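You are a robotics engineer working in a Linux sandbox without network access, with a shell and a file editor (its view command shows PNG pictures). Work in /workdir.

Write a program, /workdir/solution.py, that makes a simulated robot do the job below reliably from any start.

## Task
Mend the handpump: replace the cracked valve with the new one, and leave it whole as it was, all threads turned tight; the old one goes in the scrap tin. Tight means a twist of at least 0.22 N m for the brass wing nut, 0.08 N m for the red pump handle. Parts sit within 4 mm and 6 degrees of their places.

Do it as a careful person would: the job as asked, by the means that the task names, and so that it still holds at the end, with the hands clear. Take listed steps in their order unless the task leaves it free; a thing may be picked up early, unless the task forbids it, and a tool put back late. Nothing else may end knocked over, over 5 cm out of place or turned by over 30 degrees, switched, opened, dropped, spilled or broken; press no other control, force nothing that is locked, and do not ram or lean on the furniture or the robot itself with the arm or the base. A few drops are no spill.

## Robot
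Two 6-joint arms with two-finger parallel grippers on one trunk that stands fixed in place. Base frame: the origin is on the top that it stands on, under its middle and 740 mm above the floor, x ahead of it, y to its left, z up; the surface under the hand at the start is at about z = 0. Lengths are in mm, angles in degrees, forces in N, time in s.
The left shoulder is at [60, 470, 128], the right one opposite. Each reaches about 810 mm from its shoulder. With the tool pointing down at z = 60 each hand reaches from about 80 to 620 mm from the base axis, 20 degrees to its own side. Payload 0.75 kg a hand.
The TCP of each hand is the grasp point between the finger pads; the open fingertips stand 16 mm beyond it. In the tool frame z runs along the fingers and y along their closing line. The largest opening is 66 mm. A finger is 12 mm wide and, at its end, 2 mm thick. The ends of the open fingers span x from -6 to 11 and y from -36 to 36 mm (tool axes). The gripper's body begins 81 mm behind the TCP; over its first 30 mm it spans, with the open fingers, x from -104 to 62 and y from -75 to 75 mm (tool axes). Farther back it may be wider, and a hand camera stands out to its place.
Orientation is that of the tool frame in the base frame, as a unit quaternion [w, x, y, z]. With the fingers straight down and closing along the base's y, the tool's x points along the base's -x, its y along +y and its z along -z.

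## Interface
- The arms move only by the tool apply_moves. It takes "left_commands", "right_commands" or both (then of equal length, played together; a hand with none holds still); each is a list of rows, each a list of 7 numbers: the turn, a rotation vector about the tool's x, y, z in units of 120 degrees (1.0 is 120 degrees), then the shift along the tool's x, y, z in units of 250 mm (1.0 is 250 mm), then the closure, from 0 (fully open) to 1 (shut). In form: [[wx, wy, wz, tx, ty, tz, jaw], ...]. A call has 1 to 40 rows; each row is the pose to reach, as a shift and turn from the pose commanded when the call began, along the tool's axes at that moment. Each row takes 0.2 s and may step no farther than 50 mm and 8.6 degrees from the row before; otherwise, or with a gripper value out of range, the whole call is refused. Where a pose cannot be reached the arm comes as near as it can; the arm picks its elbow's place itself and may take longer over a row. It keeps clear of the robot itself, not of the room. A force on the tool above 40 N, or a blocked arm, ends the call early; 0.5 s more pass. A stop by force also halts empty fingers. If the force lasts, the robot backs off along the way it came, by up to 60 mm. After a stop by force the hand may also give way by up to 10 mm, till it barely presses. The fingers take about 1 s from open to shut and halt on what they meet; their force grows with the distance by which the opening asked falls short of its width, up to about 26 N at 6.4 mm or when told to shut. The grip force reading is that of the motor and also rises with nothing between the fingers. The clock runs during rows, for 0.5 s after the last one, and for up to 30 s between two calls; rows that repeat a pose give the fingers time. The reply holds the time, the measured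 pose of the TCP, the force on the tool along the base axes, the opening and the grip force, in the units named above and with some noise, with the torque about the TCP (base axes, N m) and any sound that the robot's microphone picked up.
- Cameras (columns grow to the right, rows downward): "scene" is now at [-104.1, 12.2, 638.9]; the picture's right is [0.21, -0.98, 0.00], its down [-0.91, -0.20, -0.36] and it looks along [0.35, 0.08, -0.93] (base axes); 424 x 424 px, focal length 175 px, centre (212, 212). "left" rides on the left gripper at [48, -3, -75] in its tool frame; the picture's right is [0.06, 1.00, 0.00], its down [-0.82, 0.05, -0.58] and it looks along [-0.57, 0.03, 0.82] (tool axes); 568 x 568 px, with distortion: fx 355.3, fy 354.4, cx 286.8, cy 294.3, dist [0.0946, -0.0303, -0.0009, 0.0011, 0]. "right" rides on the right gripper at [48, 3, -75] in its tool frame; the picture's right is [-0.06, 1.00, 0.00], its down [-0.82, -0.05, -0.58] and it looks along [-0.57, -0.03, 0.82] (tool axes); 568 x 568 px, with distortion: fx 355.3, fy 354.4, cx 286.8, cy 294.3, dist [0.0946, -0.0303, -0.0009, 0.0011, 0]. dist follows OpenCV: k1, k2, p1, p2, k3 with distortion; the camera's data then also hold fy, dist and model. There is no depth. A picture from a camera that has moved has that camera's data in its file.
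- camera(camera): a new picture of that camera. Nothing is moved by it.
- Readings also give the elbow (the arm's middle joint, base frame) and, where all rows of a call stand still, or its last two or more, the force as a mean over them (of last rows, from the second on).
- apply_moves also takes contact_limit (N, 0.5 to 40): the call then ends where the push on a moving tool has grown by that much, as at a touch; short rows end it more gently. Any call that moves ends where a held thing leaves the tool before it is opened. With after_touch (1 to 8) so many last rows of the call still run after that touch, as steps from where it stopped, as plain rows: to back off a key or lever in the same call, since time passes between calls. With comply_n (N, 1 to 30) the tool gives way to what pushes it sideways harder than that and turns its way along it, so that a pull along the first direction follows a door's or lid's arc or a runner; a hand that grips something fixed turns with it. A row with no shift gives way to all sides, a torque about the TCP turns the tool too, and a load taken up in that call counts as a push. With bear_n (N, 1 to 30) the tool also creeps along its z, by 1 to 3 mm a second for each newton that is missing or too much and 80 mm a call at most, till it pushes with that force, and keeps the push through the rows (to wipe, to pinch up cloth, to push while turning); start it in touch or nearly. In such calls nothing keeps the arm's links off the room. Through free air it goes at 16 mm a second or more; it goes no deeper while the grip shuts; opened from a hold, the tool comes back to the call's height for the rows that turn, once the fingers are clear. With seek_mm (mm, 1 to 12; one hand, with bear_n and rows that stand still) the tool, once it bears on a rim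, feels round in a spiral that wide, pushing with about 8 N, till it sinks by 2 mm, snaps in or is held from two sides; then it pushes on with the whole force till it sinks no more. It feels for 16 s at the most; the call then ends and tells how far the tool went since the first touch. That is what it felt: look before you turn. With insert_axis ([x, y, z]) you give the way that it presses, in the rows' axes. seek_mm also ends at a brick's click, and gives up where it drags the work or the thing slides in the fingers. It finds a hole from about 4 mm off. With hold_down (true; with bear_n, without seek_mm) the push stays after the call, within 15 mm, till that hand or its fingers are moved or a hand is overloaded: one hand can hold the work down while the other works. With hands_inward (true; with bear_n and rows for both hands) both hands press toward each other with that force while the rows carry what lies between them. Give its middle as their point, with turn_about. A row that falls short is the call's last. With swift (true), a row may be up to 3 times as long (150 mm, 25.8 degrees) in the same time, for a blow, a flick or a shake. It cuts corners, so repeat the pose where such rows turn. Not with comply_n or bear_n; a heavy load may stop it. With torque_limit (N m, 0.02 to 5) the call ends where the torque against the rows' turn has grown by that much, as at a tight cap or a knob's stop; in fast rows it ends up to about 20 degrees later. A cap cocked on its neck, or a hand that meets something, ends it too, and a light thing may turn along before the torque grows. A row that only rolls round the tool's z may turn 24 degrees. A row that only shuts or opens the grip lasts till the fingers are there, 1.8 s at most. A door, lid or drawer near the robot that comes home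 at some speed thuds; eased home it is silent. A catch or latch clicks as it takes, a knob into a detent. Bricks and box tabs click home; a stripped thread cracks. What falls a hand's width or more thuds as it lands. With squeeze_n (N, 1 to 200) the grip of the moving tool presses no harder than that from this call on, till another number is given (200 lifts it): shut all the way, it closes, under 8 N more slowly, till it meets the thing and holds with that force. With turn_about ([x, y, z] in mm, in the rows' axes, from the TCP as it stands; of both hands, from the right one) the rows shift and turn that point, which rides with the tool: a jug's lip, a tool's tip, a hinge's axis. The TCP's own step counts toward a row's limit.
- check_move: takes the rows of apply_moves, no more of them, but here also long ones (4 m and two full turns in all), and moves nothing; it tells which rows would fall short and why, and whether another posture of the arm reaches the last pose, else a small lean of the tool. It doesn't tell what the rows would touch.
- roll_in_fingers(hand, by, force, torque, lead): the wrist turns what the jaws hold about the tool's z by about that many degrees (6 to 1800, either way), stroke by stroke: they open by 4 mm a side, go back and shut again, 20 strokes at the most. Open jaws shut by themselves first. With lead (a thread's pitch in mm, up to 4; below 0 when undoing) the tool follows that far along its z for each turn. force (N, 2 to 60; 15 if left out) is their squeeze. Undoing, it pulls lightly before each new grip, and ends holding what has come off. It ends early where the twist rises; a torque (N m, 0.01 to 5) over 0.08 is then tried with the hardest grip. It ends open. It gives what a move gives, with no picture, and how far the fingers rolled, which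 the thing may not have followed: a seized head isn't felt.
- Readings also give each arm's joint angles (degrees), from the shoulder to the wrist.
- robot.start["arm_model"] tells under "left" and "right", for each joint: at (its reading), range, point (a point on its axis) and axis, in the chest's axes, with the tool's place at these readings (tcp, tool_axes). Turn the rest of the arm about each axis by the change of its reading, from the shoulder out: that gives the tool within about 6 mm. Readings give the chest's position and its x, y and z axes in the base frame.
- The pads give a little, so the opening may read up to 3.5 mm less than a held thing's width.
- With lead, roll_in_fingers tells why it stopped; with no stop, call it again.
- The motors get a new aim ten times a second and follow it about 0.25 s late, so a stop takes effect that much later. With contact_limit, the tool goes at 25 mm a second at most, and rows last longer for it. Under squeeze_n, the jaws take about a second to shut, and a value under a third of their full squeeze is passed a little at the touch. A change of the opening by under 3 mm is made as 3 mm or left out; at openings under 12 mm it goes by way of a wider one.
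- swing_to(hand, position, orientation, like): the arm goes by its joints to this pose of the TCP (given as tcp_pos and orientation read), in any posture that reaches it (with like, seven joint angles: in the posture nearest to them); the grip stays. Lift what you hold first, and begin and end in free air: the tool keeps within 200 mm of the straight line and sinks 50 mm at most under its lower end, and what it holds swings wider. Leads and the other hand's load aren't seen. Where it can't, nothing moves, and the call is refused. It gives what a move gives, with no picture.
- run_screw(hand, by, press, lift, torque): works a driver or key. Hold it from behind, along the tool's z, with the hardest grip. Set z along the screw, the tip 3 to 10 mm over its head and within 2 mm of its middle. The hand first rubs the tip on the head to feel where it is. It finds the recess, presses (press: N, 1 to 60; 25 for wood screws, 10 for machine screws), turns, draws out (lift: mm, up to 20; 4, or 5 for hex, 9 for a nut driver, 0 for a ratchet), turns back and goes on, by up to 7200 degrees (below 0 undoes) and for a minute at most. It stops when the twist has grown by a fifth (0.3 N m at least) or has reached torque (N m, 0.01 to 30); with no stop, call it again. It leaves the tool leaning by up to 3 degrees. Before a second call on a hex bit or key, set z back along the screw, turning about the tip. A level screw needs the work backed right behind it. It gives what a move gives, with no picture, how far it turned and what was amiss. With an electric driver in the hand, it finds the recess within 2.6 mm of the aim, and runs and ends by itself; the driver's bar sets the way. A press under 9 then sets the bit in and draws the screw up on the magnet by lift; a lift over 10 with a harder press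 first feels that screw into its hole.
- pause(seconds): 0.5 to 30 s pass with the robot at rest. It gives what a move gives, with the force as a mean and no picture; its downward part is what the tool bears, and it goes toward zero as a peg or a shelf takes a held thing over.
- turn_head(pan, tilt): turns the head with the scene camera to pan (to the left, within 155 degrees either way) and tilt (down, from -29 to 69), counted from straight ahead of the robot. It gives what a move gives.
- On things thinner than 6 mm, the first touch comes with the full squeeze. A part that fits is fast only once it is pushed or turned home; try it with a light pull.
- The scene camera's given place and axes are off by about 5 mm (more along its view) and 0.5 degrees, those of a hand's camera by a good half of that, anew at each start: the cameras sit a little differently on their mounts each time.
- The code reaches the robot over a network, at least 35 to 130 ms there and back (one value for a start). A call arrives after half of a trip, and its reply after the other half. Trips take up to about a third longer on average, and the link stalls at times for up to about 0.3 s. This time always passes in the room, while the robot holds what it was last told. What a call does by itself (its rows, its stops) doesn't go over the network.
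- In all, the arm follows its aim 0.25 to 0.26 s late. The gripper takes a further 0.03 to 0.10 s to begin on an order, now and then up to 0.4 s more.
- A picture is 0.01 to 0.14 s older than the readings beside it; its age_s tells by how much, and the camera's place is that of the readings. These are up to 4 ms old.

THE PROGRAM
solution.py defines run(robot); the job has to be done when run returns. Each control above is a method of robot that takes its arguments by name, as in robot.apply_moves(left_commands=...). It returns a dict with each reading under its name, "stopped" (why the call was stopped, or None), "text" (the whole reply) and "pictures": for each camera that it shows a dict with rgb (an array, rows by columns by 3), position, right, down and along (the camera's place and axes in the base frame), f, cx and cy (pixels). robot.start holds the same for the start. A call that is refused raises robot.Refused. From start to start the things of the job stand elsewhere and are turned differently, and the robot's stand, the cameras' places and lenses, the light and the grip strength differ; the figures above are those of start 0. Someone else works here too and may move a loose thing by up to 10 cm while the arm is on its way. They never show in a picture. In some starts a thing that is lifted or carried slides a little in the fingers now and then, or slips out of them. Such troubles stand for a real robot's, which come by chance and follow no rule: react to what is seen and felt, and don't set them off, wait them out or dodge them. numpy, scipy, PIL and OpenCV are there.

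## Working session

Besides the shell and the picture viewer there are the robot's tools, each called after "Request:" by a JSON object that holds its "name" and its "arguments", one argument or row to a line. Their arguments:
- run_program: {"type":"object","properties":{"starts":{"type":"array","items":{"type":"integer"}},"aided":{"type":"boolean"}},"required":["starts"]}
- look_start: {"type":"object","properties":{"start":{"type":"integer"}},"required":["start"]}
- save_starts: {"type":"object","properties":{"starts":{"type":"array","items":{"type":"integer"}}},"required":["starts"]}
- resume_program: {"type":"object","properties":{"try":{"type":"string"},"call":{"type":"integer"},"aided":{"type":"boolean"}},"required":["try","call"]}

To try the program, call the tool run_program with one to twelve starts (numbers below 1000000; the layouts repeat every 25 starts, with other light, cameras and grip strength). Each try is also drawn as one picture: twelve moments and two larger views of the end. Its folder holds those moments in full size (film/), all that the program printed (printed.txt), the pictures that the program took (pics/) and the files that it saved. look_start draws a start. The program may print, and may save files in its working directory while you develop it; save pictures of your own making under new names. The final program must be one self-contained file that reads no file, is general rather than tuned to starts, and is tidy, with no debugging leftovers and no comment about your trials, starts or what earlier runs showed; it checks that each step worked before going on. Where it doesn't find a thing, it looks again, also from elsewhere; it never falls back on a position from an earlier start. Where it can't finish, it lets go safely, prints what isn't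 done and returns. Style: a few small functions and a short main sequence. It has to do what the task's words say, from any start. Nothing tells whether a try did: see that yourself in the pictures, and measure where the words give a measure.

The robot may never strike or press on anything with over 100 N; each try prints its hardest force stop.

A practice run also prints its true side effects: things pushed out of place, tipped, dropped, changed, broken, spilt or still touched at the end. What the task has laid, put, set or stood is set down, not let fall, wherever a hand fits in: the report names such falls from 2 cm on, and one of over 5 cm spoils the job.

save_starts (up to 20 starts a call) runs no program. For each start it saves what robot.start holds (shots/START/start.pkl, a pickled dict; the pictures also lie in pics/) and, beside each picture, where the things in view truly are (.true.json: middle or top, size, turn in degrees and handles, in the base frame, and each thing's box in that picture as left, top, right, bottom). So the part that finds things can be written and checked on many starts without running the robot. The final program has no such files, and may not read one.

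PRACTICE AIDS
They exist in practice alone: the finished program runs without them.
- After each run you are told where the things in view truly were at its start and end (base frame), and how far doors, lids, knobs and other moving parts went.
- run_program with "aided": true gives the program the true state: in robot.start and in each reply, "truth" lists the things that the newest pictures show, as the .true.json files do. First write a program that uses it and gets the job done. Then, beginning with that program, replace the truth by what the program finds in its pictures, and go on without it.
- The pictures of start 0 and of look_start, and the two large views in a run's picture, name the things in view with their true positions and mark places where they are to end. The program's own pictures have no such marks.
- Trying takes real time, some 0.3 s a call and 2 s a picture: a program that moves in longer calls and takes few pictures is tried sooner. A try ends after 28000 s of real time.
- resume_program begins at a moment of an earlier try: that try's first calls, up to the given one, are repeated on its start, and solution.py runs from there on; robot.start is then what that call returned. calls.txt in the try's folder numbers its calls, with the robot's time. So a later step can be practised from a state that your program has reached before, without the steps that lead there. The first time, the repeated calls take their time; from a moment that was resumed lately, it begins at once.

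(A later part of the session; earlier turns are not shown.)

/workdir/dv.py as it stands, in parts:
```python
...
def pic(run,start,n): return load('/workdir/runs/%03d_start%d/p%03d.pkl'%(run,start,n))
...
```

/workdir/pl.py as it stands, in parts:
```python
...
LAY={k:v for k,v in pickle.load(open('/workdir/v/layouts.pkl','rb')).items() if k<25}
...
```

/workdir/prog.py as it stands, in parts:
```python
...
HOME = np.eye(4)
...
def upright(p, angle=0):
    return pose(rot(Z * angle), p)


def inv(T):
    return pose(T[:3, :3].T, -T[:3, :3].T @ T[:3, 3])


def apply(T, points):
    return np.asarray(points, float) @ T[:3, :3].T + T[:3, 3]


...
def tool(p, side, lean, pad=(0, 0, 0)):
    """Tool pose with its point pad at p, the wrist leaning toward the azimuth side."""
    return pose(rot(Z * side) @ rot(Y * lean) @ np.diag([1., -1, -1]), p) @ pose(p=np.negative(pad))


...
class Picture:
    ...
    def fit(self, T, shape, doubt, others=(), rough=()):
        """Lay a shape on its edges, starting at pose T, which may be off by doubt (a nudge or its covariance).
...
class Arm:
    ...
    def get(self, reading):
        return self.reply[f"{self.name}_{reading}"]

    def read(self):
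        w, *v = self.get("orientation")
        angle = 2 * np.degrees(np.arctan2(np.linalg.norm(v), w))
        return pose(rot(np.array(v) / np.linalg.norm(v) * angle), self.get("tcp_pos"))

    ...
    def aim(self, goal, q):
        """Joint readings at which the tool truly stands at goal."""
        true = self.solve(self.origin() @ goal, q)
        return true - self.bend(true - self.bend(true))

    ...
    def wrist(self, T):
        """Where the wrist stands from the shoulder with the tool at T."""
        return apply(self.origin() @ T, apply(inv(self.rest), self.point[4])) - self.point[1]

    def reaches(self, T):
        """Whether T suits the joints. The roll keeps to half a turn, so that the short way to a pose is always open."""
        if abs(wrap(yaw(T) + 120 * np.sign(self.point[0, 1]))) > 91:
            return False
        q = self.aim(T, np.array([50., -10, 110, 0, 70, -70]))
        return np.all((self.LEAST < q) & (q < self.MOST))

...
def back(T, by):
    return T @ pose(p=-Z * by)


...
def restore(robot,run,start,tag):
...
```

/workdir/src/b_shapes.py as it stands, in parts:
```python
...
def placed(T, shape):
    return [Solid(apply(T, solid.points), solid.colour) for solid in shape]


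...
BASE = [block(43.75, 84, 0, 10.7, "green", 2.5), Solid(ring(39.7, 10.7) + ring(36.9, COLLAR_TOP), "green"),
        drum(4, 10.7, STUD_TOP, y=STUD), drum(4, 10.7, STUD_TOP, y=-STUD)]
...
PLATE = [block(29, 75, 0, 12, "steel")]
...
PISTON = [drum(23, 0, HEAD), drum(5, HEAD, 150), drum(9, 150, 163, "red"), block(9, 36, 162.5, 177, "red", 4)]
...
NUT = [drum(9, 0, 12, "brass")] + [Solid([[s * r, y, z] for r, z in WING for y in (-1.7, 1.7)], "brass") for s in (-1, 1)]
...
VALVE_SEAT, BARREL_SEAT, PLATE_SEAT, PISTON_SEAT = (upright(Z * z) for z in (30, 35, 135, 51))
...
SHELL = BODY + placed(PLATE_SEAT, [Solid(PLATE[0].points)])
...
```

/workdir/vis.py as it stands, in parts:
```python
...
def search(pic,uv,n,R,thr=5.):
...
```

View /workdir/v/a.png

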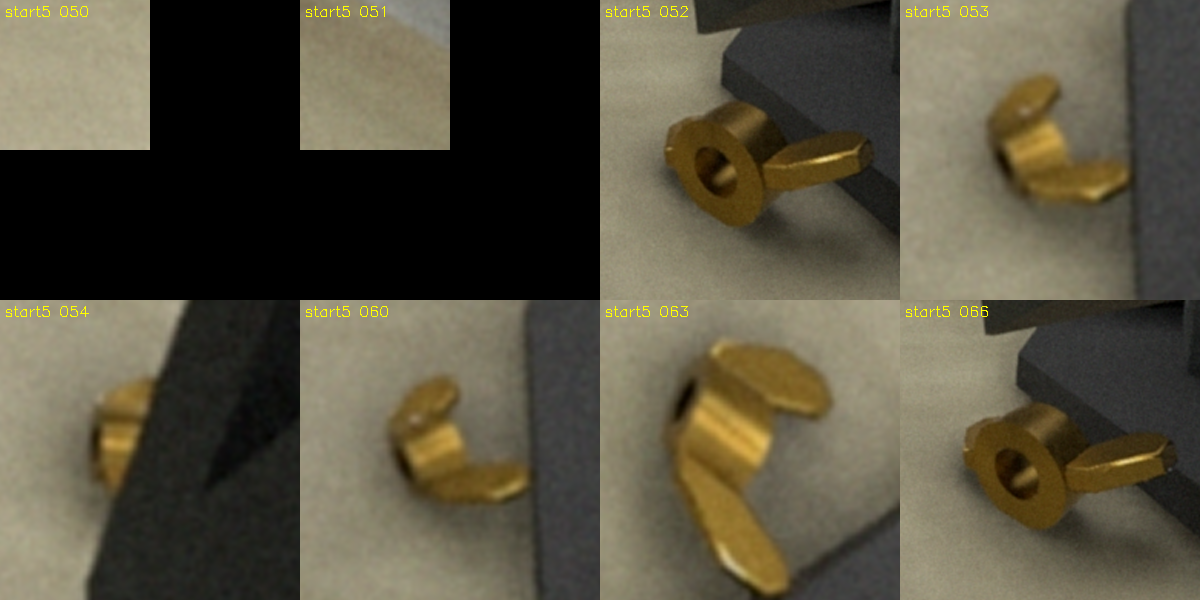

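```bash
cd /workdir && for s in 0 2 3 5 9 10 13 21; do echo "== $s"; ./lg 30 $s "see .* 0\.[0-4][0-9] |see [a-z ]* 0 |spot [a-z ]* 0\.[789]" 170 0 9 | head -6; done; cat pl.py | head -60
```

```text
== 0
83.0 c67 see left nut 0.82 [0.05 -0.03 0.2 -0.21 0. -0.02] ([-0. 59.8 147. ] yaw 90.2 t0.1) T[nut [0, 60, 158] yaw -90.0 t0 z [147.0, 170.0]]
85.4 c69 see left nut 0.81 [-0. 0.01 -1.89 -0.25 0.65 0.49] ([-0.6 59.8 147.5] yaw 88.3 t0.0) T[nut [0, 60, 158] yaw -90.0 t0 z [147.0, 170.0]]
97.9 c78 see left nut 0.86 [-0.11 0.04 1.63 0.33 0.52 0.28] ([-0.2 59.9 147.7] yaw -177.0 t0.1) T[nut [0, 60, 159] yaw 2.0 t0 z [147.0, 170.0]]
109.7 c85 see left nut 0.76 [0.01 0.08 1.36 0.74 -0.66 0.75] ([-0.6 60. 148.2] yaw -82.8 t0.1) T[nut [0, 60, 159] yaw 94.0 t0 z [148.0, 171.0]]
123.6 c94 see left nut 0.69 [0.11 -0.07 -2.69 -0.04 -0.82 0.68] ([-0.2 59.7 148.7] yaw 4.0 t0.1) T[nut [0, 60, 159] yaw -176.0 t0 z [148.0, 171.0]]
134.9 c101 see left nut 0.78 [0.01 -0.01 -3.19 -0.47 0.5 -0.09] ([-0.3 59.9 148.5] yaw 89.1 t0.0) T[nut [0, 60, 160] yaw -89.0 t0 z [148.0, 171.0]]
== 2
77.8 c67 see left nut 0.86 [-0.01 -0.01 0.48 -0.31 0.02 0.28] ([-0. 59.7 147.3] yaw 90.5 t0.0) T[nut [0, 60, 158] yaw -90.0 t0 z [147.0, 170.0]]
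80.1 c69 see left nut 0.79 [-0.06 -0.02 -2.81 0.14 0.98 0.36] ([-1. 60.1 147.6] yaw 87.7 t0.1) T[nut [0, 60, 158] yaw -90.0 t0 z [147.0, 170.0]]
91.5 c76 see left nut 0.79 [-0.04 0.03 1.24 0.4 0.86 -0.37] ([-0.3 60.2 148. ] yaw -177.8 t0.0) T[nut [0, 60, 159] yaw 3.0 t0 z [147.0, 170.0]]
102.4 c83 see left nut 0.74 [0.05 0.06 5.41 0.78 -0.5 -0.5 ] ([-0.2 60.2 148.4] yaw -79.1 t0.1) T[nut [0, 60, 159] yaw 96.0 t0 z [148.0, 171.0]]
113.5 c90 see left nut 0.75 [0.08 -0.03 -3.76 -0.33 -0.37 -1.05] ([-0.3 60.2 148.4] yaw 6.9 t0.1) T[nut [0, 60, 159] yaw -174.0 t0 z [148.0, 171.0]]
136.6 c105 see left nut 0.72 [-0.04 0.01 0.37 0.2 0.39 -0.64] ([-0.2 60.4 149.1] yaw -178.1 t0.0) T[nut [0, 60, 160] yaw 2.0 t0 z [148.0, 171.0]]
== 3
76.5 c65 see left nut 0.88 [0.05 -0.06 0.48 -0.04 0.02 0.59] ([-0. 60. 147.6] yaw 90.5 t0.1) T[nut [0, 60, 158] yaw -90.0 t0 z [147.0, 170.0]]
78.8 c67 see left nut 0.84 [0.03 0. -2.72 0.4 0.2 -0.17] ([-0.2 60.4 147.4] yaw 87.8 t0.0) T[nut [0, 60, 158] yaw -90.0 t0 z [147.0, 170.0]]
89.4 c74 see left nut 0.89 [0.04 0.04 1.07 0.39 -0.38 -0.24] ([0.4 60.6 147.8] yaw -177.7 t0.1) T[nut [0, 60, 159] yaw 3.0 t0 z [147.0, 170.0]]
99.8 c81 see left nut 0.81 [0.03 0.02 3.07 -0.31 -0.76 -0.63] ([-0.1 60.6 148. ] yaw -81.2 t0.0) T[nut [0, 60, 159] yaw 96.0 t0 z [148.0, 171.0]]
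110.3 c88 see left nut 0.81 [-0.08 -0.02 -3.37 -0.44 0.17 -0.36] ([0.6 60.3 148.4] yaw 4.9 t0.1) T[nut [0, 60, 159] yaw -175.0 t0 z [148.0, 171.0]]
121.7 c96 see left nut 0.79 [-0.03 0.03 -2.27 0.39 0.56 -0.43] ([0.2 60.4 148.5] yaw 89.5 t0.0) T[nut [0, 60, 160] yaw -89.0 t0 z [148.0, 171.0]]
== 5
80.3 c65 see left nut 0.84 [0.03 -0.08 0.29 -0.19 0.13 0.08] ([-0.1 59.8 147.1] yaw 90.3 t0.1) T[nut [0, 60, 158] yaw -90.0 t0 z [147.0, 170.0]]
82.7 c67 see left nut 0.72 [-0.08 0.06 -1.12 -0.18 0.5 -0.06] ([-0.5 59.8 147. ] yaw 89.2 t0.1) T[nut [0, 60, 158] yaw -90.0 t0 z [147.0, 170.0]]
94.1 c74 see left nut 0.79 [0.04 -0.02 -0.13 0.05 0.54 -0.12] ([-0.5 59.6 147. ] yaw -177.6 t0.0) T[nut [0, 60, 159] yaw 3.0 t0 z [147.0, 170.0]]
105.5 c81 see left nut 0.73 [-0.07 0.06 -0.15 0.86 -0.27 0.09] ([-0.6 59.4 147.4] yaw -85.5 t0.1) T[nut [0, 60, 159] yaw 95.0 t0 z [148.0, 171.0]]
116.2 c88 see left nut 0.75 [-0.04 -0.02 0.13 -0.09 -0.52 0.07] ([-0.8 59.6 147.5] yaw 5.1 t0.0) T[nut [0, 60, 159] yaw -174.0 t0 z [148.0, 171.0]]
131.2 c98 see left nut 0.67 [0.08 0.05 0.55 -0.45 0.13 -0.16] ([-0.7 59.7 147.8] yaw 95.4 t0.1) T[nut [0, 60, 160] yaw -85.0 t0 z [148.0, 171.0]]
== 9
79.5 c64 see left nut 0.89 [0.07 -0.08 0.48 -0.46 -0.4 0.26] ([0.4 59.5 147.3] yaw 90.5 t0.1) T[nut [0, 60, 158] yaw -90.0 t0 z [147.0, 170.0]]
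82.2 c66 see left nut 0.74 [0.04 -0. -1.89 -0.22 0.38 -0.31] ([-0.4 59.8 146.9] yaw 88.6 t0.0) T[nut [0, 60, 158] yaw -90.0 t0 z [147.0, 170.0]]
93.2 c73 see left nut 0.79 [0.06 0.01 1.76 0.18 0.53 0.23] ([-0.3 59.8 147.3] yaw -176.2 t0.1) T[nut [0, 60, 159] yaw 3.0 t0 z [147.0, 170.0]]
104.7 c80 see left nut 0.77 [-0.01 -0.03 -1.66 0.27 -0.28 0.15] ([-0.4 59.7 147.8] yaw -84.4 t0.0) T[nut [0, 60, 159] yaw 96.0 t0 z [148.0, 171.0]]
116.7 c87 see left nut 0.79 [-0.02 0.03 1.35 -0.03 -0.32 -0.14] ([-0.3 59.6 148.1] yaw 5.4 t0.0) T[nut [0, 60, 159] yaw -175.0 t0 z [148.0, 171.0]]
128.0 c94 see left nut 0.75 [0.03 -0.07 -1.25 -0.51 0.29 -0.24] ([-0.4 59.7 148.1] yaw 95.6 t0.1) T[nut [0, 60, 160] yaw -84.0 t0 z [148.0, 171.0]]
== 10
83.2 c66 see left nut 0.82 [0.05 -0.05 0.16 0.05 0.4 0.52] ([-0.4 60.1 147.5] yaw 90.2 t0.1) T[nut [0, 60, 158] yaw -90.0 t0 z [147.0, 170.0]]
85.6 c68 see left nut 0.79 [0.03 -0.03 -3.27 0.28 0.57 0.1 ] ([-0.6 60.3 147.6] yaw 86.9 t0.0) T[nut [0, 60, 158] yaw -90.0 t0 z [147.0, 170.0]]
97.1 c75 see left nut 0.79 [0.05 0.03 1.45 0.38 0.3 -0.06] ([0.1 60.1 147.8] yaw -178.3 t0.1) T[nut [0, 60, 159] yaw 3.0 t0 z [147.0, 170.0]]
108.8 c82 see left nut 0.76 [0.02 0.01 -3.09 0.4 -0.3 0.15] ([0.2 60.1 148.2] yaw -88.1 t0.0) T[nut [0, 60, 159] yaw 95.0 t0 z [148.0, 171.0]]
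130.8 c96 see left nut 0.73 [-0.04 0.01 -2.08 0.05 0.49 -0.7 ] ([-0.1 60.4 148.1] yaw 97.3 t0.0) T[nut [0, 60, 160] yaw -81.0 t0 z [148.0, 171.0]]
141.6 c103 see left nut 0.76 [-0. 0.01 2.01 0.28 0.19 0.07] ([-0.1 60.4 148.2] yaw -174.7 t0.0) T[nut [0, 60, 160] yaw 4.0 t0 z [148.0, 171.0]]
== 13
82.4 c69 see left nut 0.88 [0.06 -0.09 0.15 -0.07 0.44 0.96] ([-0.4 59.9 148. ] yaw 90.2 t0.1) T[nut [0, 60, 158] yaw -90.0 t0 z [147.0, 170.0]]
84.8 c71 see left nut 0.78 [-0.05 -0.01 -2.56 0.27 1.01 -0.43] ([-1. 60.3 147.5] yaw 87.6 t0.0) T[nut [0, 60, 158] yaw -90.0 t0 z [147.0, 170.0]]
95.8 c78 see left nut 0.78 [-0.08 0.06 2.03 0.54 0.3 0.36] ([0.1 60.7 147.8] yaw -176.7 t0.1) T[nut [0, 60, 159] yaw 3.0 t0 z [147.0, 170.0]]
106.7 c85 see left nut 0.65 [0.05 0.1 -4.92 1.01 -0.42 0.26] ([0.6 60.3 148.3] yaw -88.5 t0.1) T[nut [0, 60, 159] yaw 95.0 t0 z [148.0, 171.0]]
117.7 c92 see left nut 0.80 [0.03 0.06 3.11 -2.84 -0.88 -1.13] ([-2. 60.4 148. ] yaw 3.3 t0.1) T[nut [0, 60, 159] yaw -177.0 t0 z [148.0, 171.0]]
140.7 c107 see left nut 0.68 [-0.06 -0.02 -1.07 0.53 0.31 -0.04] ([0.3 60.6 149.3] yaw -176.2 t0.1) T[nut [0, 60, 160] yaw 4.0 t0 z [148.0, 171.0]]
== 21
79.5 c66 see left nut 0.88 [0.05 -0.12 0.46 -0.33 -0.22 0.22] ([0.2 59.7 147.2] yaw 90.5 t0.1) T[nut [0, 60, 158] yaw -90.0 t0 z [147.0, 170.0]]
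81.8 c68 see left nut 0.81 [-0.05 0.02 -2.2 -0.11 0.33 -0.11] ([-0.3 59.9 147.1] yaw 88.3 t0.0) T[nut [0, 60, 158] yaw -90.0 t0 z [147.0, 170.0]]
93.7 c76 see left nut 0.79 [0.05 0.07 0.51 0.44 0.12 0.46] ([0.3 59.9 147.5] yaw -178.0 t0.1) T[nut [0, 60, 159] yaw 3.0 t0 z [147.0, 170.0]]
105.1 c83 see left nut 0.71 [-0.03 0. -1.29 0.43 -0.33 0.23] ([0.3 60. 147.7] yaw -85.8 t0.0) T[nut [0, 60, 159] yaw 95.0 t0 z [148.0, 171.0]]
126.8 c97 see left nut 0.80 [-0.02 0.02 -2.01 -0.1 0.37 0.59] ([0.2 60. 148.6] yaw 93.3 t0.0) T[nut [0, 60, 160] yaw -85.0 t0 z [148.0, 171.0]]
137.8 c104 see left nut 0.78 [0. 0.03 1.41 0.25 0.12 0.29] ([0.7 60.1 148.7] yaw -175.5 t0.0) T[nut [0, 60, 160] yaw 5.0 t0 z [148.0, 171.0]]
# offline planner on the new code, pump frame
from prog import *
import prog,pickle
prog.LOG[0]=open('/dev/null','w')
LAY={k:v for k,v in pickle.load(open('/workdir/v/layouts.pkl','rb')).items() if k<25}
O=np.array([130,80,0.])
class Rb: start=pickle.load(open('/workdir/shots/0/start.pkl','rb'))
ARM={n:Arm(Rb,n) for n in('left','right')}
for a in ARM.values(): a.pump=pose(p=O)
LIM=np.array([[-66,76],[-104,70],[2,178],[-175,175],[-105,126],[-175,175.]])
def boxpts(lo,hi,st=7):
    g=np.stack(np.meshgrid(*[np.linspace(a,b,max(2,int((b-a)/st)+2)) for a,b in zip(lo,hi)]),-1).reshape(-1,3)
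    return g[((g==lo)|(g==hi)).any(1)]
_H={}
def handpts(w):
    w=round(w)
    if w not in _H:
        F=[]
        for z in np.arange(16,-75,-3.):
            hx=np.interp(z,[-75,-50,-6,16],[30,30,13,5]);cx=np.interp(z,[-50,16],[0,3.5]);inner=w/2+(16-z)*.04;outer=w/2+np.interp(z,[-75,-52,16],[29,29,2])
            F+=[[cx+a*hx,s*y,z] for a in(-1,-.5,0,.5,1) for s in(-1,1) for y in(inner,outer)]
        _H[w]=np.vstack([F,boxpts([-22,-75,-105],[22,75,-74]),boxpts([35,-20,-100],[62,20,-73]),boxpts([-104,-35,-150],[-40,35,-93],12),boxpts([-40,-35,-240],[40,35,-105],12)])
    return _H[w]
def sbox(P,lo,hi):
    d=np.maximum(np.array(lo)-P,P-hi);return np.linalg.norm(np.maximum(d,0),axis=1)+np.minimum(d.max(1),0)
def scyl(P,x,y,r,z0,z1):
    d=np.c_[np.hypot(P[:,0]-x,P[:,1]-y)-r,np.maximum(z0-P[:,2],P[:,2]-z1)];return np.linalg.norm(np.maximum(d,0),axis=1)+np.minimum(d.max(1),0)
LEAF={s:inv(pose(rot(Z*(L['leaf'][1]+90)),[*L['leaf'][0],0]-O)@pose(rot(Y*29),[-96.5,0,0])) for s,L in LAY.items()}
TIN={s:inv(upright([*L['tin'][0],0]-O,L['tin'][1])) for s,L in LAY.items() if L['tin']}
OB=dict(table=lambda P:P[:,2]+20*(P[:,2]>0),base=lambda P:np.minimum(sbox(P,[-44,-84,0],[44,84,11]),scyl(P,0,0,39,0,40.5)),
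 studs=lambda P:np.minimum(scyl(P,0,-60,4,0,157),scyl(P,0,60,4,0,157)),barrel=lambda P:np.minimum(scyl(P,0,0,29,0,135),sbox(P,[-78,-11,85],[-20,11,121])),
 plate=lambda P:sbox(P,[-29,-75,135],[29,75,147]),rod=lambda P:scyl(P,0,0,5,135,215),handle=lambda P:sbox(P,[-9,-36,213],[9,36,228]),
 mast=lambda P:np.minimum(scyl(P,-130,-80,52,0,45),scyl(P,-130,-80,32,0,700)),ring=lambda P:scyl(P,150,-240,26,0,36))
TOP=('handle','rod','plate');BARE=TOP+('barrel',)
def ik(name,T,q0=None):
    A=ARM[name];G=A.origin()@T;w=G[:3,3]-200*G[:3,2];best=None
    q1=np.degrees(np.arctan2(A.point[0][1]-w[1],w[0]-60))
    for q4,q5 in ((0,90),(50,50),(-50,50)) if q0 is None else [(0,0)]:
        q=A.solve(G,np.array([q1,0,100,q4,q5,0.]) if q0 is None else q0)
        if q0 is None: q[3:]=(q[3:]+180)%360-180
        e=np.abs(gap(G,A.chain(q)[2])).max();m=np.minimum(q-LIM[:,0],LIM[:,1]-q).min()
        if e<.5 and (best is None or (m>0)+(q[4]>0)*.5>best[0]): best=((m>0)+(q[4]>0)*.5,q,m)
        if best and best[0]==1.5: break
    return best[1:] if best else (None,-99)
def body(name,T,w,q):
    Pn=apply(T,handpts(w));n0=len(Pn);r=np.zeros(n0)
    if q is not None:
        pt=ARM[name].chain(q)[1]-O;t=np.linspace(0,1,15)[:,None]
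        Pn=np.vstack([Pn]+[pt[i]+(pt[i+1]-pt[i])*t for i in(1,2,3)]);r=np.r_[r,np.full(45,35)]
    return Pn,r,n0
def check(name,T,w,skip=(),starts=range(25),q0=None,extra={}):
    q,m=ik(name,T,q0);Pn,r,n0=body(name,T,w,q)
    d={k:(f(Pn)-r).min() for k,f in {**OB,**extra}.items() if k not in skip}
    d['bases']=min(scyl(Pn[:n0],-70,y,100,0,90).min() for y in(390,-550))
    lf=[(sbox(apply(LEAF[s],Pn),[0,-210,0],[40,210,303])-r).min() for s in starts];d['leaf%d'%list(starts)[np.argmin(lf)]]=min(lf)
    low=Pn[:n0][Pn[:n0,2]<70]
    if len(low) and 'tin' not in skip: d['tin']=min([sbox(apply(TIN[s],low),[-60,-60,0],[60,60,30]).min() for s in starts if s in TIN] or [99])
    return q,m,d
def show(tag,name,T,w,n=3,**k):
    q,m,d=check(name,T,w,**k)
```

```bash
cd /workdir && cat > ev.py <<'E'
# events of a run: failed sightings, troubles, sounds
import sys,re,glob
for f in sorted(glob.glob('/workdir/runs/%03d_start*/log.txt'%int(sys.argv[1])),key=lambda f:int(re.search(r'start(\d+)',f)[1])):
    if sys.argv[2:] and re.search(r'start(\d+)',f)[1] not in sys.argv[2:]: continue
    print('==',f.split('/')[-2]);ck=None;last=None;n=0
    for l in open(f):
        if 'CHECKPOINT' in l: ck=l.split()[-1]
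        m=re.search(r' see (.*?) ([\d.]+) \[',l)
        if (m and float(m[2])<=.5) or re.search('TROUBLE|SOUND|Error|relay|found',l):
            l=re.sub(r' +',' ',l).replace('TRUE[','T[').replace(' wing nut',' nut').strip()
            if m: l=re.sub(r'\[[^]]*\] ','',l,1)
            l=re.sub(r' M\[.*?\]','',l)
            key=re.sub(r'[-\d. ]+','',l)
            if key!=last and n<14: print(' ck',ck,l[:150]);n+=1
            last=key
E
python3 ev.py 30 0 9 10 13 21 2 | grep -v piston
python3 - <<'E'
from pl import *
import pickle
# joint margins at the ends of the nut strokes, with the calibrations of run 30
for s in (0,2,9,10,13,21):
    l,r,b=restore(None,30,s,'1');out=[]
    for a,sides in((l,(-2,2,95,99)),(r,(-86,-83,-80,7,10,14))):
        nut=b.nuts[a.name]
        for sd in sides:
            T=back(tool(nut.seat[:3,3]+Z*15,sd,48,(3.5,0,11)),0);q=a.aim(T,np.array([50.,-10,110,0,70,-70]))
            out.append('%s%d:q1 %.0f q3 %.0f q6 %.0f'%(a.name[0],sd,q[0],q[2],q[5]))
    print(s,' | '.join(out))
E
```

```text
== 030_start0
== 030_start2
 ck 11 1759.9 c1374 TROUBLE the left nut slipped from the left hand p[ -0.6 61.6 169. ] side 72 lean 48 F[-10.0, 3.1, -2.4] w30.4/8.3
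 ck 12 2127.8 c1659 TROUBLE the right nut slipped from the right hand p[ -2. -59.4 175.6] side -26 lean 49 F[0.1, 0.6, 1.8] w15.6/33.5
 ck 12 2133.6 c1665 see right nut 0.41 ([ -5.1 -57.7 150.3] yaw -41.1 tilt 0.0) T[nut [0, -60, 164] yaw 132.0 tilt 0 z [152.0, 175.0]]
 ck 12 2138.9 c1669 TROUBLE the right hand has no way there p[ 184.3 -261.4 278. ] side 120 lean 15 F[-0.3, -1.5, -1.6] w51.6/0.1
== 030_start9
 ck 7 969.0 c708 see new valve 0.03 ([-116.4 230.3 0.1] yaw 0.4 tilt 0.0) T[valve [-172, 262, 11] yaw -79.0 tilt 0 z [0.0, 21.0]]
 ck 7 976.1 c712 TROUBLE the left hand has no way there p[ 46.2 230.3 257.6] side -179 lean 5 F[1.3, -0.7, 1.4] w39.7/0.0
== 030_start10
 ck 8 1056.3 c773 see barrel 0.05 ([ 49.8 -152.4 -0.6] yaw -36.5 tilt 0.1) T[barrel [74, -214, 50] yaw -120.0 tilt 0 z [0.0, 100.0]]
 ck 8 1065.9 c780 TROUBLE the left hand has no way there p[148. 68.4 286.3] side -110 lean 18 F[-1.1, 2.2, -2.0] w65.6/0.0
== 030_start13
 ck 0 320.9 c224 TROUBLE the left nut slipped from the left hand p[ 0.5 64.7 173.5] side 95 lean 48 F[0.3, 0.5, 0.8] w15.8/30.0
 ck 9 raise Trouble(f"the {part.name} was not found")
== 030_start21
 ck 9 raise Trouble(f"the {part.name} was not found")
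0 l-2:q1 56 q3 98 q6 -127 | l2:q1 55 q3 100 q6 -125 | l95:q1 72 q3 142 q6 -32 | l99:q1 75 q3 142 q6 -14 | r-86:q1 77 q3 112 q6 -45 | r-83:q1 76 q3 112 q6 -53 | r-80:q1 74 q3 111 q6 -59 | r7:q1 66 q3 46 q6 -114 | r10:q1 67 q3 42 q6 -114 | r14:q1 67 q3 35 q6 -115
2 l-2:q1 55 q3 98 q6 -132 | l2:q1 54 q3 100 q6 -130 | l95:q1 70 q3 142 q6 -39 | l99:q1 74 q3 142 q6 -21 | r-86:q1 76 q3 112 q6 -42 | r-83:q1 75 q3 112 q6 -50 | r-80:q1 74 q3 111 q6 -56 | r7:q1 66 q3 45 q6 -111 | r10:q1 66 q3 41 q6 -111 | r14:q1 67 q3 34 q6 -112
9 l-2:q1 57 q3 98 q6 -126 | l2:q1 56 q3 100 q6 -124 | l95:q1 72 q3 141 q6 -30 | l99:q1 76 q3 141 q6 -12 | r-86:q1 77 q3 111 q6 -43 | r-83:q1 76 q3 110 q6 -50 | r-80:q1 75 q3 110 q6 -56 | r7:q1 67 q3 41 q6 -108 | r10:q1 68 q3 35 q6 -108 | r14:q1 68 q3 26 q6 -107
10 l-2:q1 56 q3 98 q6 -129 | l2:q1 55 q3 100 q6 -128 | l95:q1 72 q3 141 q6 -32 | l99:q1 76 q3 142 q6 -14 | r-86:q1 76 q3 112 q6 -42 | r-83:q1 75 q3 111 q6 -50 | r-80:q1 73 q3 110 q6 -56 | r7:q1 66 q3 44 q6 -109 | r10:q1 66 q3 39 q6 -109 | r14:q1 67 q3 32 q6 -109
13 l-2:q1 58 q3 98 q6 -131 | l2:q1 57 q3 101 q6 -129 | l95:q1 75 q3 141 q6 -31 | l99:q1 78 q3 142 q6 -12 | r-86:q1 76 q3 112 q6 -47 | r-83:q1 74 q3 112 q6 -54 | r-80:q1 73 q3 111 q6 -60 | r7:q1 65 q3 45 q6 -113 | r10:q1 66 q3 40 q6 -114 | r14:q1 66 q3 33 q6 -114
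21 l-2:q1 58 q3 98 q6 -129 | l2:q1 57 q3 100 q6 -127 | l95:q1 74 q3 141 q6 -29 | l99:q1 78 q3 142 q6 -11 | r-86:q1 77 q3 112 q6 -43 | r-83:q1 75 q3 112 q6 -50 | r-80:q1 74 q3 111 q6 -57 | r7:q1 66 q3 45 q6 -111 | r10:q1 67 q3 40 q6 -111 | r14:q1 67 q3 33 q6 -111/workdir/ev.py:11: DeprecationWarning: 'count' is passed as positional argument
  if m: l=re.sub(r'\[[^]]*\] ','',l,1)
```

```bash
cd /workdir && sed -i 's/,l,1)/,l,count=1)/' ev.py && python3 - <<'E'
from pl import *
import time
l,r,b=restore(None,30,9,'1')
t=time.time();n=0
for a,ys in((l,range(400,-241,-40)),):
  print(a.name,'base x:',' '.join('%3d'%x for x in range(-100,481,30)))
  for y in ys:
    row=[]
    for x in range(-100,481,30):
        p=np.array([x,y,15.])-O;best='  .'
        for lean in (0,27,42,50,58):
            ok=False
            for sd in range(-60,161,20):
                T=tool(p,sd,lean,(3.5,0,11));w=a.wrist(T)
                if np.degrees(np.arctan2(-w[1],w[0]))>78: continue
                n+=1
                if a.reaches(T): ok=True;break
            if ok: best='%3d'%lean;break
        row.append(best)
    print('   y %4d   '%y,' '.join(row))
print((time.time()-t)/n)
print(l.point,l.axis,l.at,l.rest, apply(inv(l.rest),l.point[4]))
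print({s:L['valve'][0] for s,L in LAY.items()})
E
```

```text
left base x: -100 -70 -40 -10  20  50  80 110 140 170 200 230 260 290 320 350 380 410 440 470
   y  400      .   .  50  27  27  27   0   0   0   0   0   0   0   0   0   0   0   0   0   0
   y  360      .  58  42  42  27  27  27   0   0   0   0   0   0   0   0   0   0   0   0   0
   y  320      .  58  42  42  27  27  27   0   0   0   0   0   0   0   0   0   0   0   0   0
   y  280      .   .  50  42  27  27  27  27   0   0   0   0   0   0   0   0   0   0   0   0
   y  240      .   .  58  42  42  27  27  27   0   0   0   0   0   0   0   0   0   0   0   0
   y  200      .   .  58  50  42  27  27  27   0   0   0   0   0   0   0   0   0   0   0   0
   y  160      .   .   .  50  42  42  27  27  27   0   0   0   0   0   0   0   0   0   0   0
   y  120      .   .   .  58  42  42  27  27  27   0   0   0   0   0   0   0   0   0   0   0
   y   80      .   .   .  58  50  42  27  27  27   0   0   0   0   0   0   0   0   0   0   0
   y   40      .   .   .   .  50  42  42  27  27  27   0   0   0   0   0   0   0   0   0   0
   y    0      .   .   .   .  58  50  42  27  27  27   0   0   0   0   0   0   0   0  27  27
   y  -40      .   .   .   .   .  50  42  27  27  27  27   0   0   0   0   0   0  27  27  27
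   y  -80      .   .   .   .   .  58  42  42  27  27  27   0   0   0  27  27  27  27  27  27
   y -120      .   .   .   .   .  58  50  42  27  27  27  27  27  27  27  27  27  27  42  42
   y -160      .   .   .   .   .   .  58  42  42  42  27  27  27  27  27  42  42  42  50  50
   y -200      .   .   .   .   .   .   .  42  50  42  42  42  42  42  42  42  42  58   .  42
   y -240      .   .   .   .   .   .   .   .  58   .  50  50  50  50  58  42   .  50   .   .
0.0030885453328438816
[[ 60.  469.9  80.1]
 [ 60.  469.9 128.1]
 [ 37.1 486.1 432.7]
 [186.3 380.8 514.2]
 [261.  328.1 554.9]
 [259.6 329.  450.2]] [[ 0.    0.   -1.  ]
 [ 0.58  0.82  0.  ]
 [ 0.58  0.82  0.  ]
 [-0.75  0.53 -0.41]
 [ 0.58  0.82 -0.  ]
 [ 0.01 -0.01  1.  ]] [ 35.21 -16.49  82.45   0.05 114.95  35.07] [[ -1.     0.    -0.01 258.4 ]
 [  0.     1.     0.01 329.8 ]
 [  0.01   0.01  -1.   355.2 ]
 [  0.     0.     0.     1.  ]] [  -0.08    0.02 -199.72]
{0: (65, 251), 1: (237, 150), 2: (0, 225), 3: (39, 303), 4: (234, 86), 5: (7, 229), 6: (155, 259), 7: (161, 278), 8: (161, 218), 9: (16, 310), 10: (102, 193), 11: (163, 338), 12: (217, 246), 13: (35, 109), 14: (123, 239), 15: (205, 338), 16: (72, 197), 17: (85, 270), 18: (339, 75), 19: (47, 222), 20: (142, 261), 21: (105, 259), 22: (102, 314), 23: (7, 181), 24: (119, 271)}
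```

```bash
cd /workdir && cat > t_z.py <<'E'
from dv import *
import re,sys
for s in (0,2,9,10,13,21):
    L=open(f'runs/030_start{s}/log.txt').read().split('\n');ck=None;cum={};res={'left':[],'right':[]}
    for l in L:
        if 'CHECKPOINT' in l: ck=l.split()[-1]
        if ' PIC ' in l: n=int(l.split()[3])
        m=re.search(r'see (left|right) wing nut \S+ \[.*?\] \(\[(.*?)\] yaw (\S+).*TRUE\[nut \[0, -?60, \d+\] yaw (\S+)',l)
        if m and ck in('0','1'):
            a=m[1];y=float(m[4]);c=cum.get(a,-90);c+=(y-c+60)%360-60;cum[a]=c;z=147+1.25*(c+90)/360
            if z>149.3: continue
            p=pic(30,s,n);T=upright([float(v) for v in m[2].split()],float(m[3]))
            Pl,sh,_=p.fit(PLATE_SEAT,PLATE,(1,1,1,2,2,1),[(T,NUT),(HOME,BASE[2:]+placed(PISTON_SEAT,PISTON[1:2]))])
            N,sh2,_=p.fit(T,NUT,(.5,.5,5,2,2,2),[(HOME,SHELL)])
            res[a].append((T[2,3]-z,(inv(Pl)@N)[2,3]+135-z,sh))
    for a in res:
        r=np.array(res[a]);print(s,a,'direct',r[:,0].round(1),'\n        rel   ',r[:,1].round(1),'share %.2f'%r[:,2].mean())
E
python3 t_z.py; ./lg 30 13 "grip|STOP|pull|turned|see" 200 0 1 | awk '$1>295 && $1<335'
```

```text
0 left direct [ 0.   0.5  0.4  0.6  0.7  0.2 -0.5 -0.5  0.5] 
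        rel    [0.4 0.8 0.8 0.7 0.8 1.  0.4 0.6 0.9] share 0.93
0 right direct [-0.4 -0.6 -0.2  0.1 -0.5 -0.5 -0.5 -0.2 -0.  -0.5 -0.7 -0.3 -0.9  0.3 -0.2] 
        rel    [ 0.   0.2  1.2 -0.3  0.   0.1 -0.2 -0.   1.1 -0.3 -0.1  0.2 -0.4 -0.3 -0.4] share 0.88
2 left direct [0.3 0.6 0.7 0.8 0.4 0.7 0.5 0.5 0.6] 
        rel    [0.4 0.9 1.1 1.1 0.8 1.3 1.  0.9 0.7] share 0.93
2 right direct [-0.9 -0.7 -1.3 -1.6 -0.5 -0.5 -0.6 -0.7 -0.8 -0.5 -0.7 -1.1 -0.9 -0.4] 
        rel    [-0.3  0.  -0.2 -0.4  0.   0.1 -0.1  0.3 -0.   0.  -0.   0.   0.1 -0.1] share 0.95
9 left direct [ 0.3 -0.1 -0.   0.2  0.1 -0.2 -0.4 -0.4 -0.2] 
        rel    [0.4 0.7 0.8 0.6 0.7 0.6 0.4 0.5 0.6] share 0.91
9 right direct [ 0.3  0.1  0.1 -0.3  0.2  0.4  0.6  0.2  0.6  0.5  0.2  0.1 -0.5  0.1] 
        rel    [ 0.2  0.2  0.1  0.2 -0.  -0.   0.1  0.2  0.1 -0.   0.1 -0.1  0.1 -0.1] share 0.92
10 left direct [ 0.5  0.6  0.5  0.6  0.6 -0.2 -0.4  0.5  0.4] 
        rel    [0.4 1.2 1.  1.2 1.  0.9 0.8 1.2 1. ] share 0.95
10 right direct [-0.5  0.6 -0.7 -1.1  1.1  0.4  0.4  0.7 -0.4  0.6 -1.3 -0.3  0.6  0.3] 
        rel    [-0.  -0.  -0.4 -0.2  0.   0.   0.2  0.2 -0.1 -0.1 -0.2 -0.1  0.1 -0. ] share 0.93
13 left direct [ 1.   0.5  0.5  0.7  0.1  0.8  0.7 -0.2  0.4] 
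        rel    [0.7 1.  0.9 1.2 0.6 0.9 1.  0.9 0.9] share 0.91
13 right direct [-0.6 -0.5 -0.3 -0.7  0.4  0.2 -0.  -0.2  0.3 -0.3  0.3 -0.2 -0.5 -0. ] 
        rel    [-0.3 -0.2 -0.2 -0.2  0.4  0.5 -0.2  0.2  0.1 -0.2 -0.  -0.  -0.1 -0.1] share 0.93
21 left direct [ 0.2  0.1  0.2  0.1  0.1  0.3  0.1 -0.1  0.1] 
        rel    [0.5 0.9 0.8 0.7 0.9 0.8 0.9 0.7 0.7] share 0.91
21 right direct [-0.5 -0.3 -0.9 -0.2 -0.2 -0.1 -0.5 -0.7 -0.5 -0.3 -0.5 -0.2 -0.6 -0.9] 
        rel    [-0.5  0.3 -0.3  0.1  0.1  0.3 -0.2  0.1  0.1 -0.   0.2  0.   0.1 -0.5] share 0.94
296.7 c207 see left nut 0.77 [0.05 0.03 -4.24 -2.73 -0.43 0.03] ([-1.8 60.2 152.6] yaw 3.5 t0.1) T[nut [0, 60, 164] yaw -176.0 t0 z [153.0, 176.0]]
300.3 c210 grip left nut 16.80 [0.27 -0.16 0.12 -1.03 0.25 -0.32] p[4.7 61.2 174.4] side 8 lean 48 F[3.2, -0.5, 0.3] M[0.04, 0.02, -0.05] w16.7/29.7
303.4 c211 turned p[0.1 66. 175. ] side 95 lean 48 F[0.1, -2.4, 1.5] M[0.01, 0.14, 0.01] w16.7/30.3
304.4 c212 pull 8 0.37 p[0.2 66.8 175.4] side 96 lean 48 F[0.7, -9.2, -8.4] M[-0.16, -0.04, 0.07] w16.5/29.6 T[nut [0, 60, 164] yaw -97.0 t0 z [153.0, 176.0]]
309.7 c216 see left nut 0.75 [-0.07 -0.2 -7.67 -1.53 0.75 0.26] ([-0. 60.6 153.6] yaw 84.0 t0.2) T[nut [0, 60, 164] yaw -98.0 t0 z [153.0, 176.0]]
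311.1 c218 see left nut 0.73 [-0.02 -0. -2.53 0.36 0.44 -0.22] ([-0.4 60.4 153.4] yaw 81.5 t0.0) T[nut [0, 60, 164] yaw -98.0 t0 z [153.0, 176.0]]
314.8 c221 grip left nut 38.80 [-0.1 -0.17 -0.22 0.71 -0.48 0.41] p[3.3 60.4 176.2] side 2 lean 48 F[1.5, -2.5, 0.5] M[0.08, 0.07, 0.03] w38.6/29.4
318.0 c222 turned p[0.4 64.5 176.4] side 95 lean 48 F[0.4, 0.4, 2.3] M[0.08, 0.25, -0.06] w38.4/28.9
319.2 c223 pull 8 0.61 p[0.1 65.4 177. ] side 95 lean 47 F[0.7, -9.6, -9.9] M[-0.08, -0.06, 0.03] w38.4/29.5 T[nut [0, 60, 165] yaw -10.0 t0 z [153.0, 176.0]]
320.9 c224 STOP  1 (left hand): the held thing left the tool p[0.5 64.7 173.5] side 95 lean 48 F[0.3, 0.5, 0.8] M[0.0, -0.03, 0.01] w15.8/30.0 T[nut [0, 60, 164] yaw -61.0 t0 z [153.0, 176.0]]
328.1 c230 see left nut 0.76 [-0.13 0.08 122.34 0.14 0.61 3.87] ([0.7 60.9 154.6] yaw -63.4 t0.1) T[nut [0, 60, 164] yaw -61.0 t0 z [153.0, 176.0]]
329.9 c232 see left nut 0.75 [0.03 -0.06 -1.85 0.33 0.6 -1.1 ] ([-0.7 60. 153.5] yaw 114.7 t0.1) T[nut [0, 60, 164] yaw -61.0 t0 z [153.0, 176.0]]
334.6 c236 grip left nut 38.80 [-0.22 -0.17 -0.17 0.03 -0.32 -0.12] p[3.2 62.2 176.5] side 27 lean 48 F[1.4, 1.4, 2.9] M[0.0, -0.06, -0.04] w39.0/30.2
```

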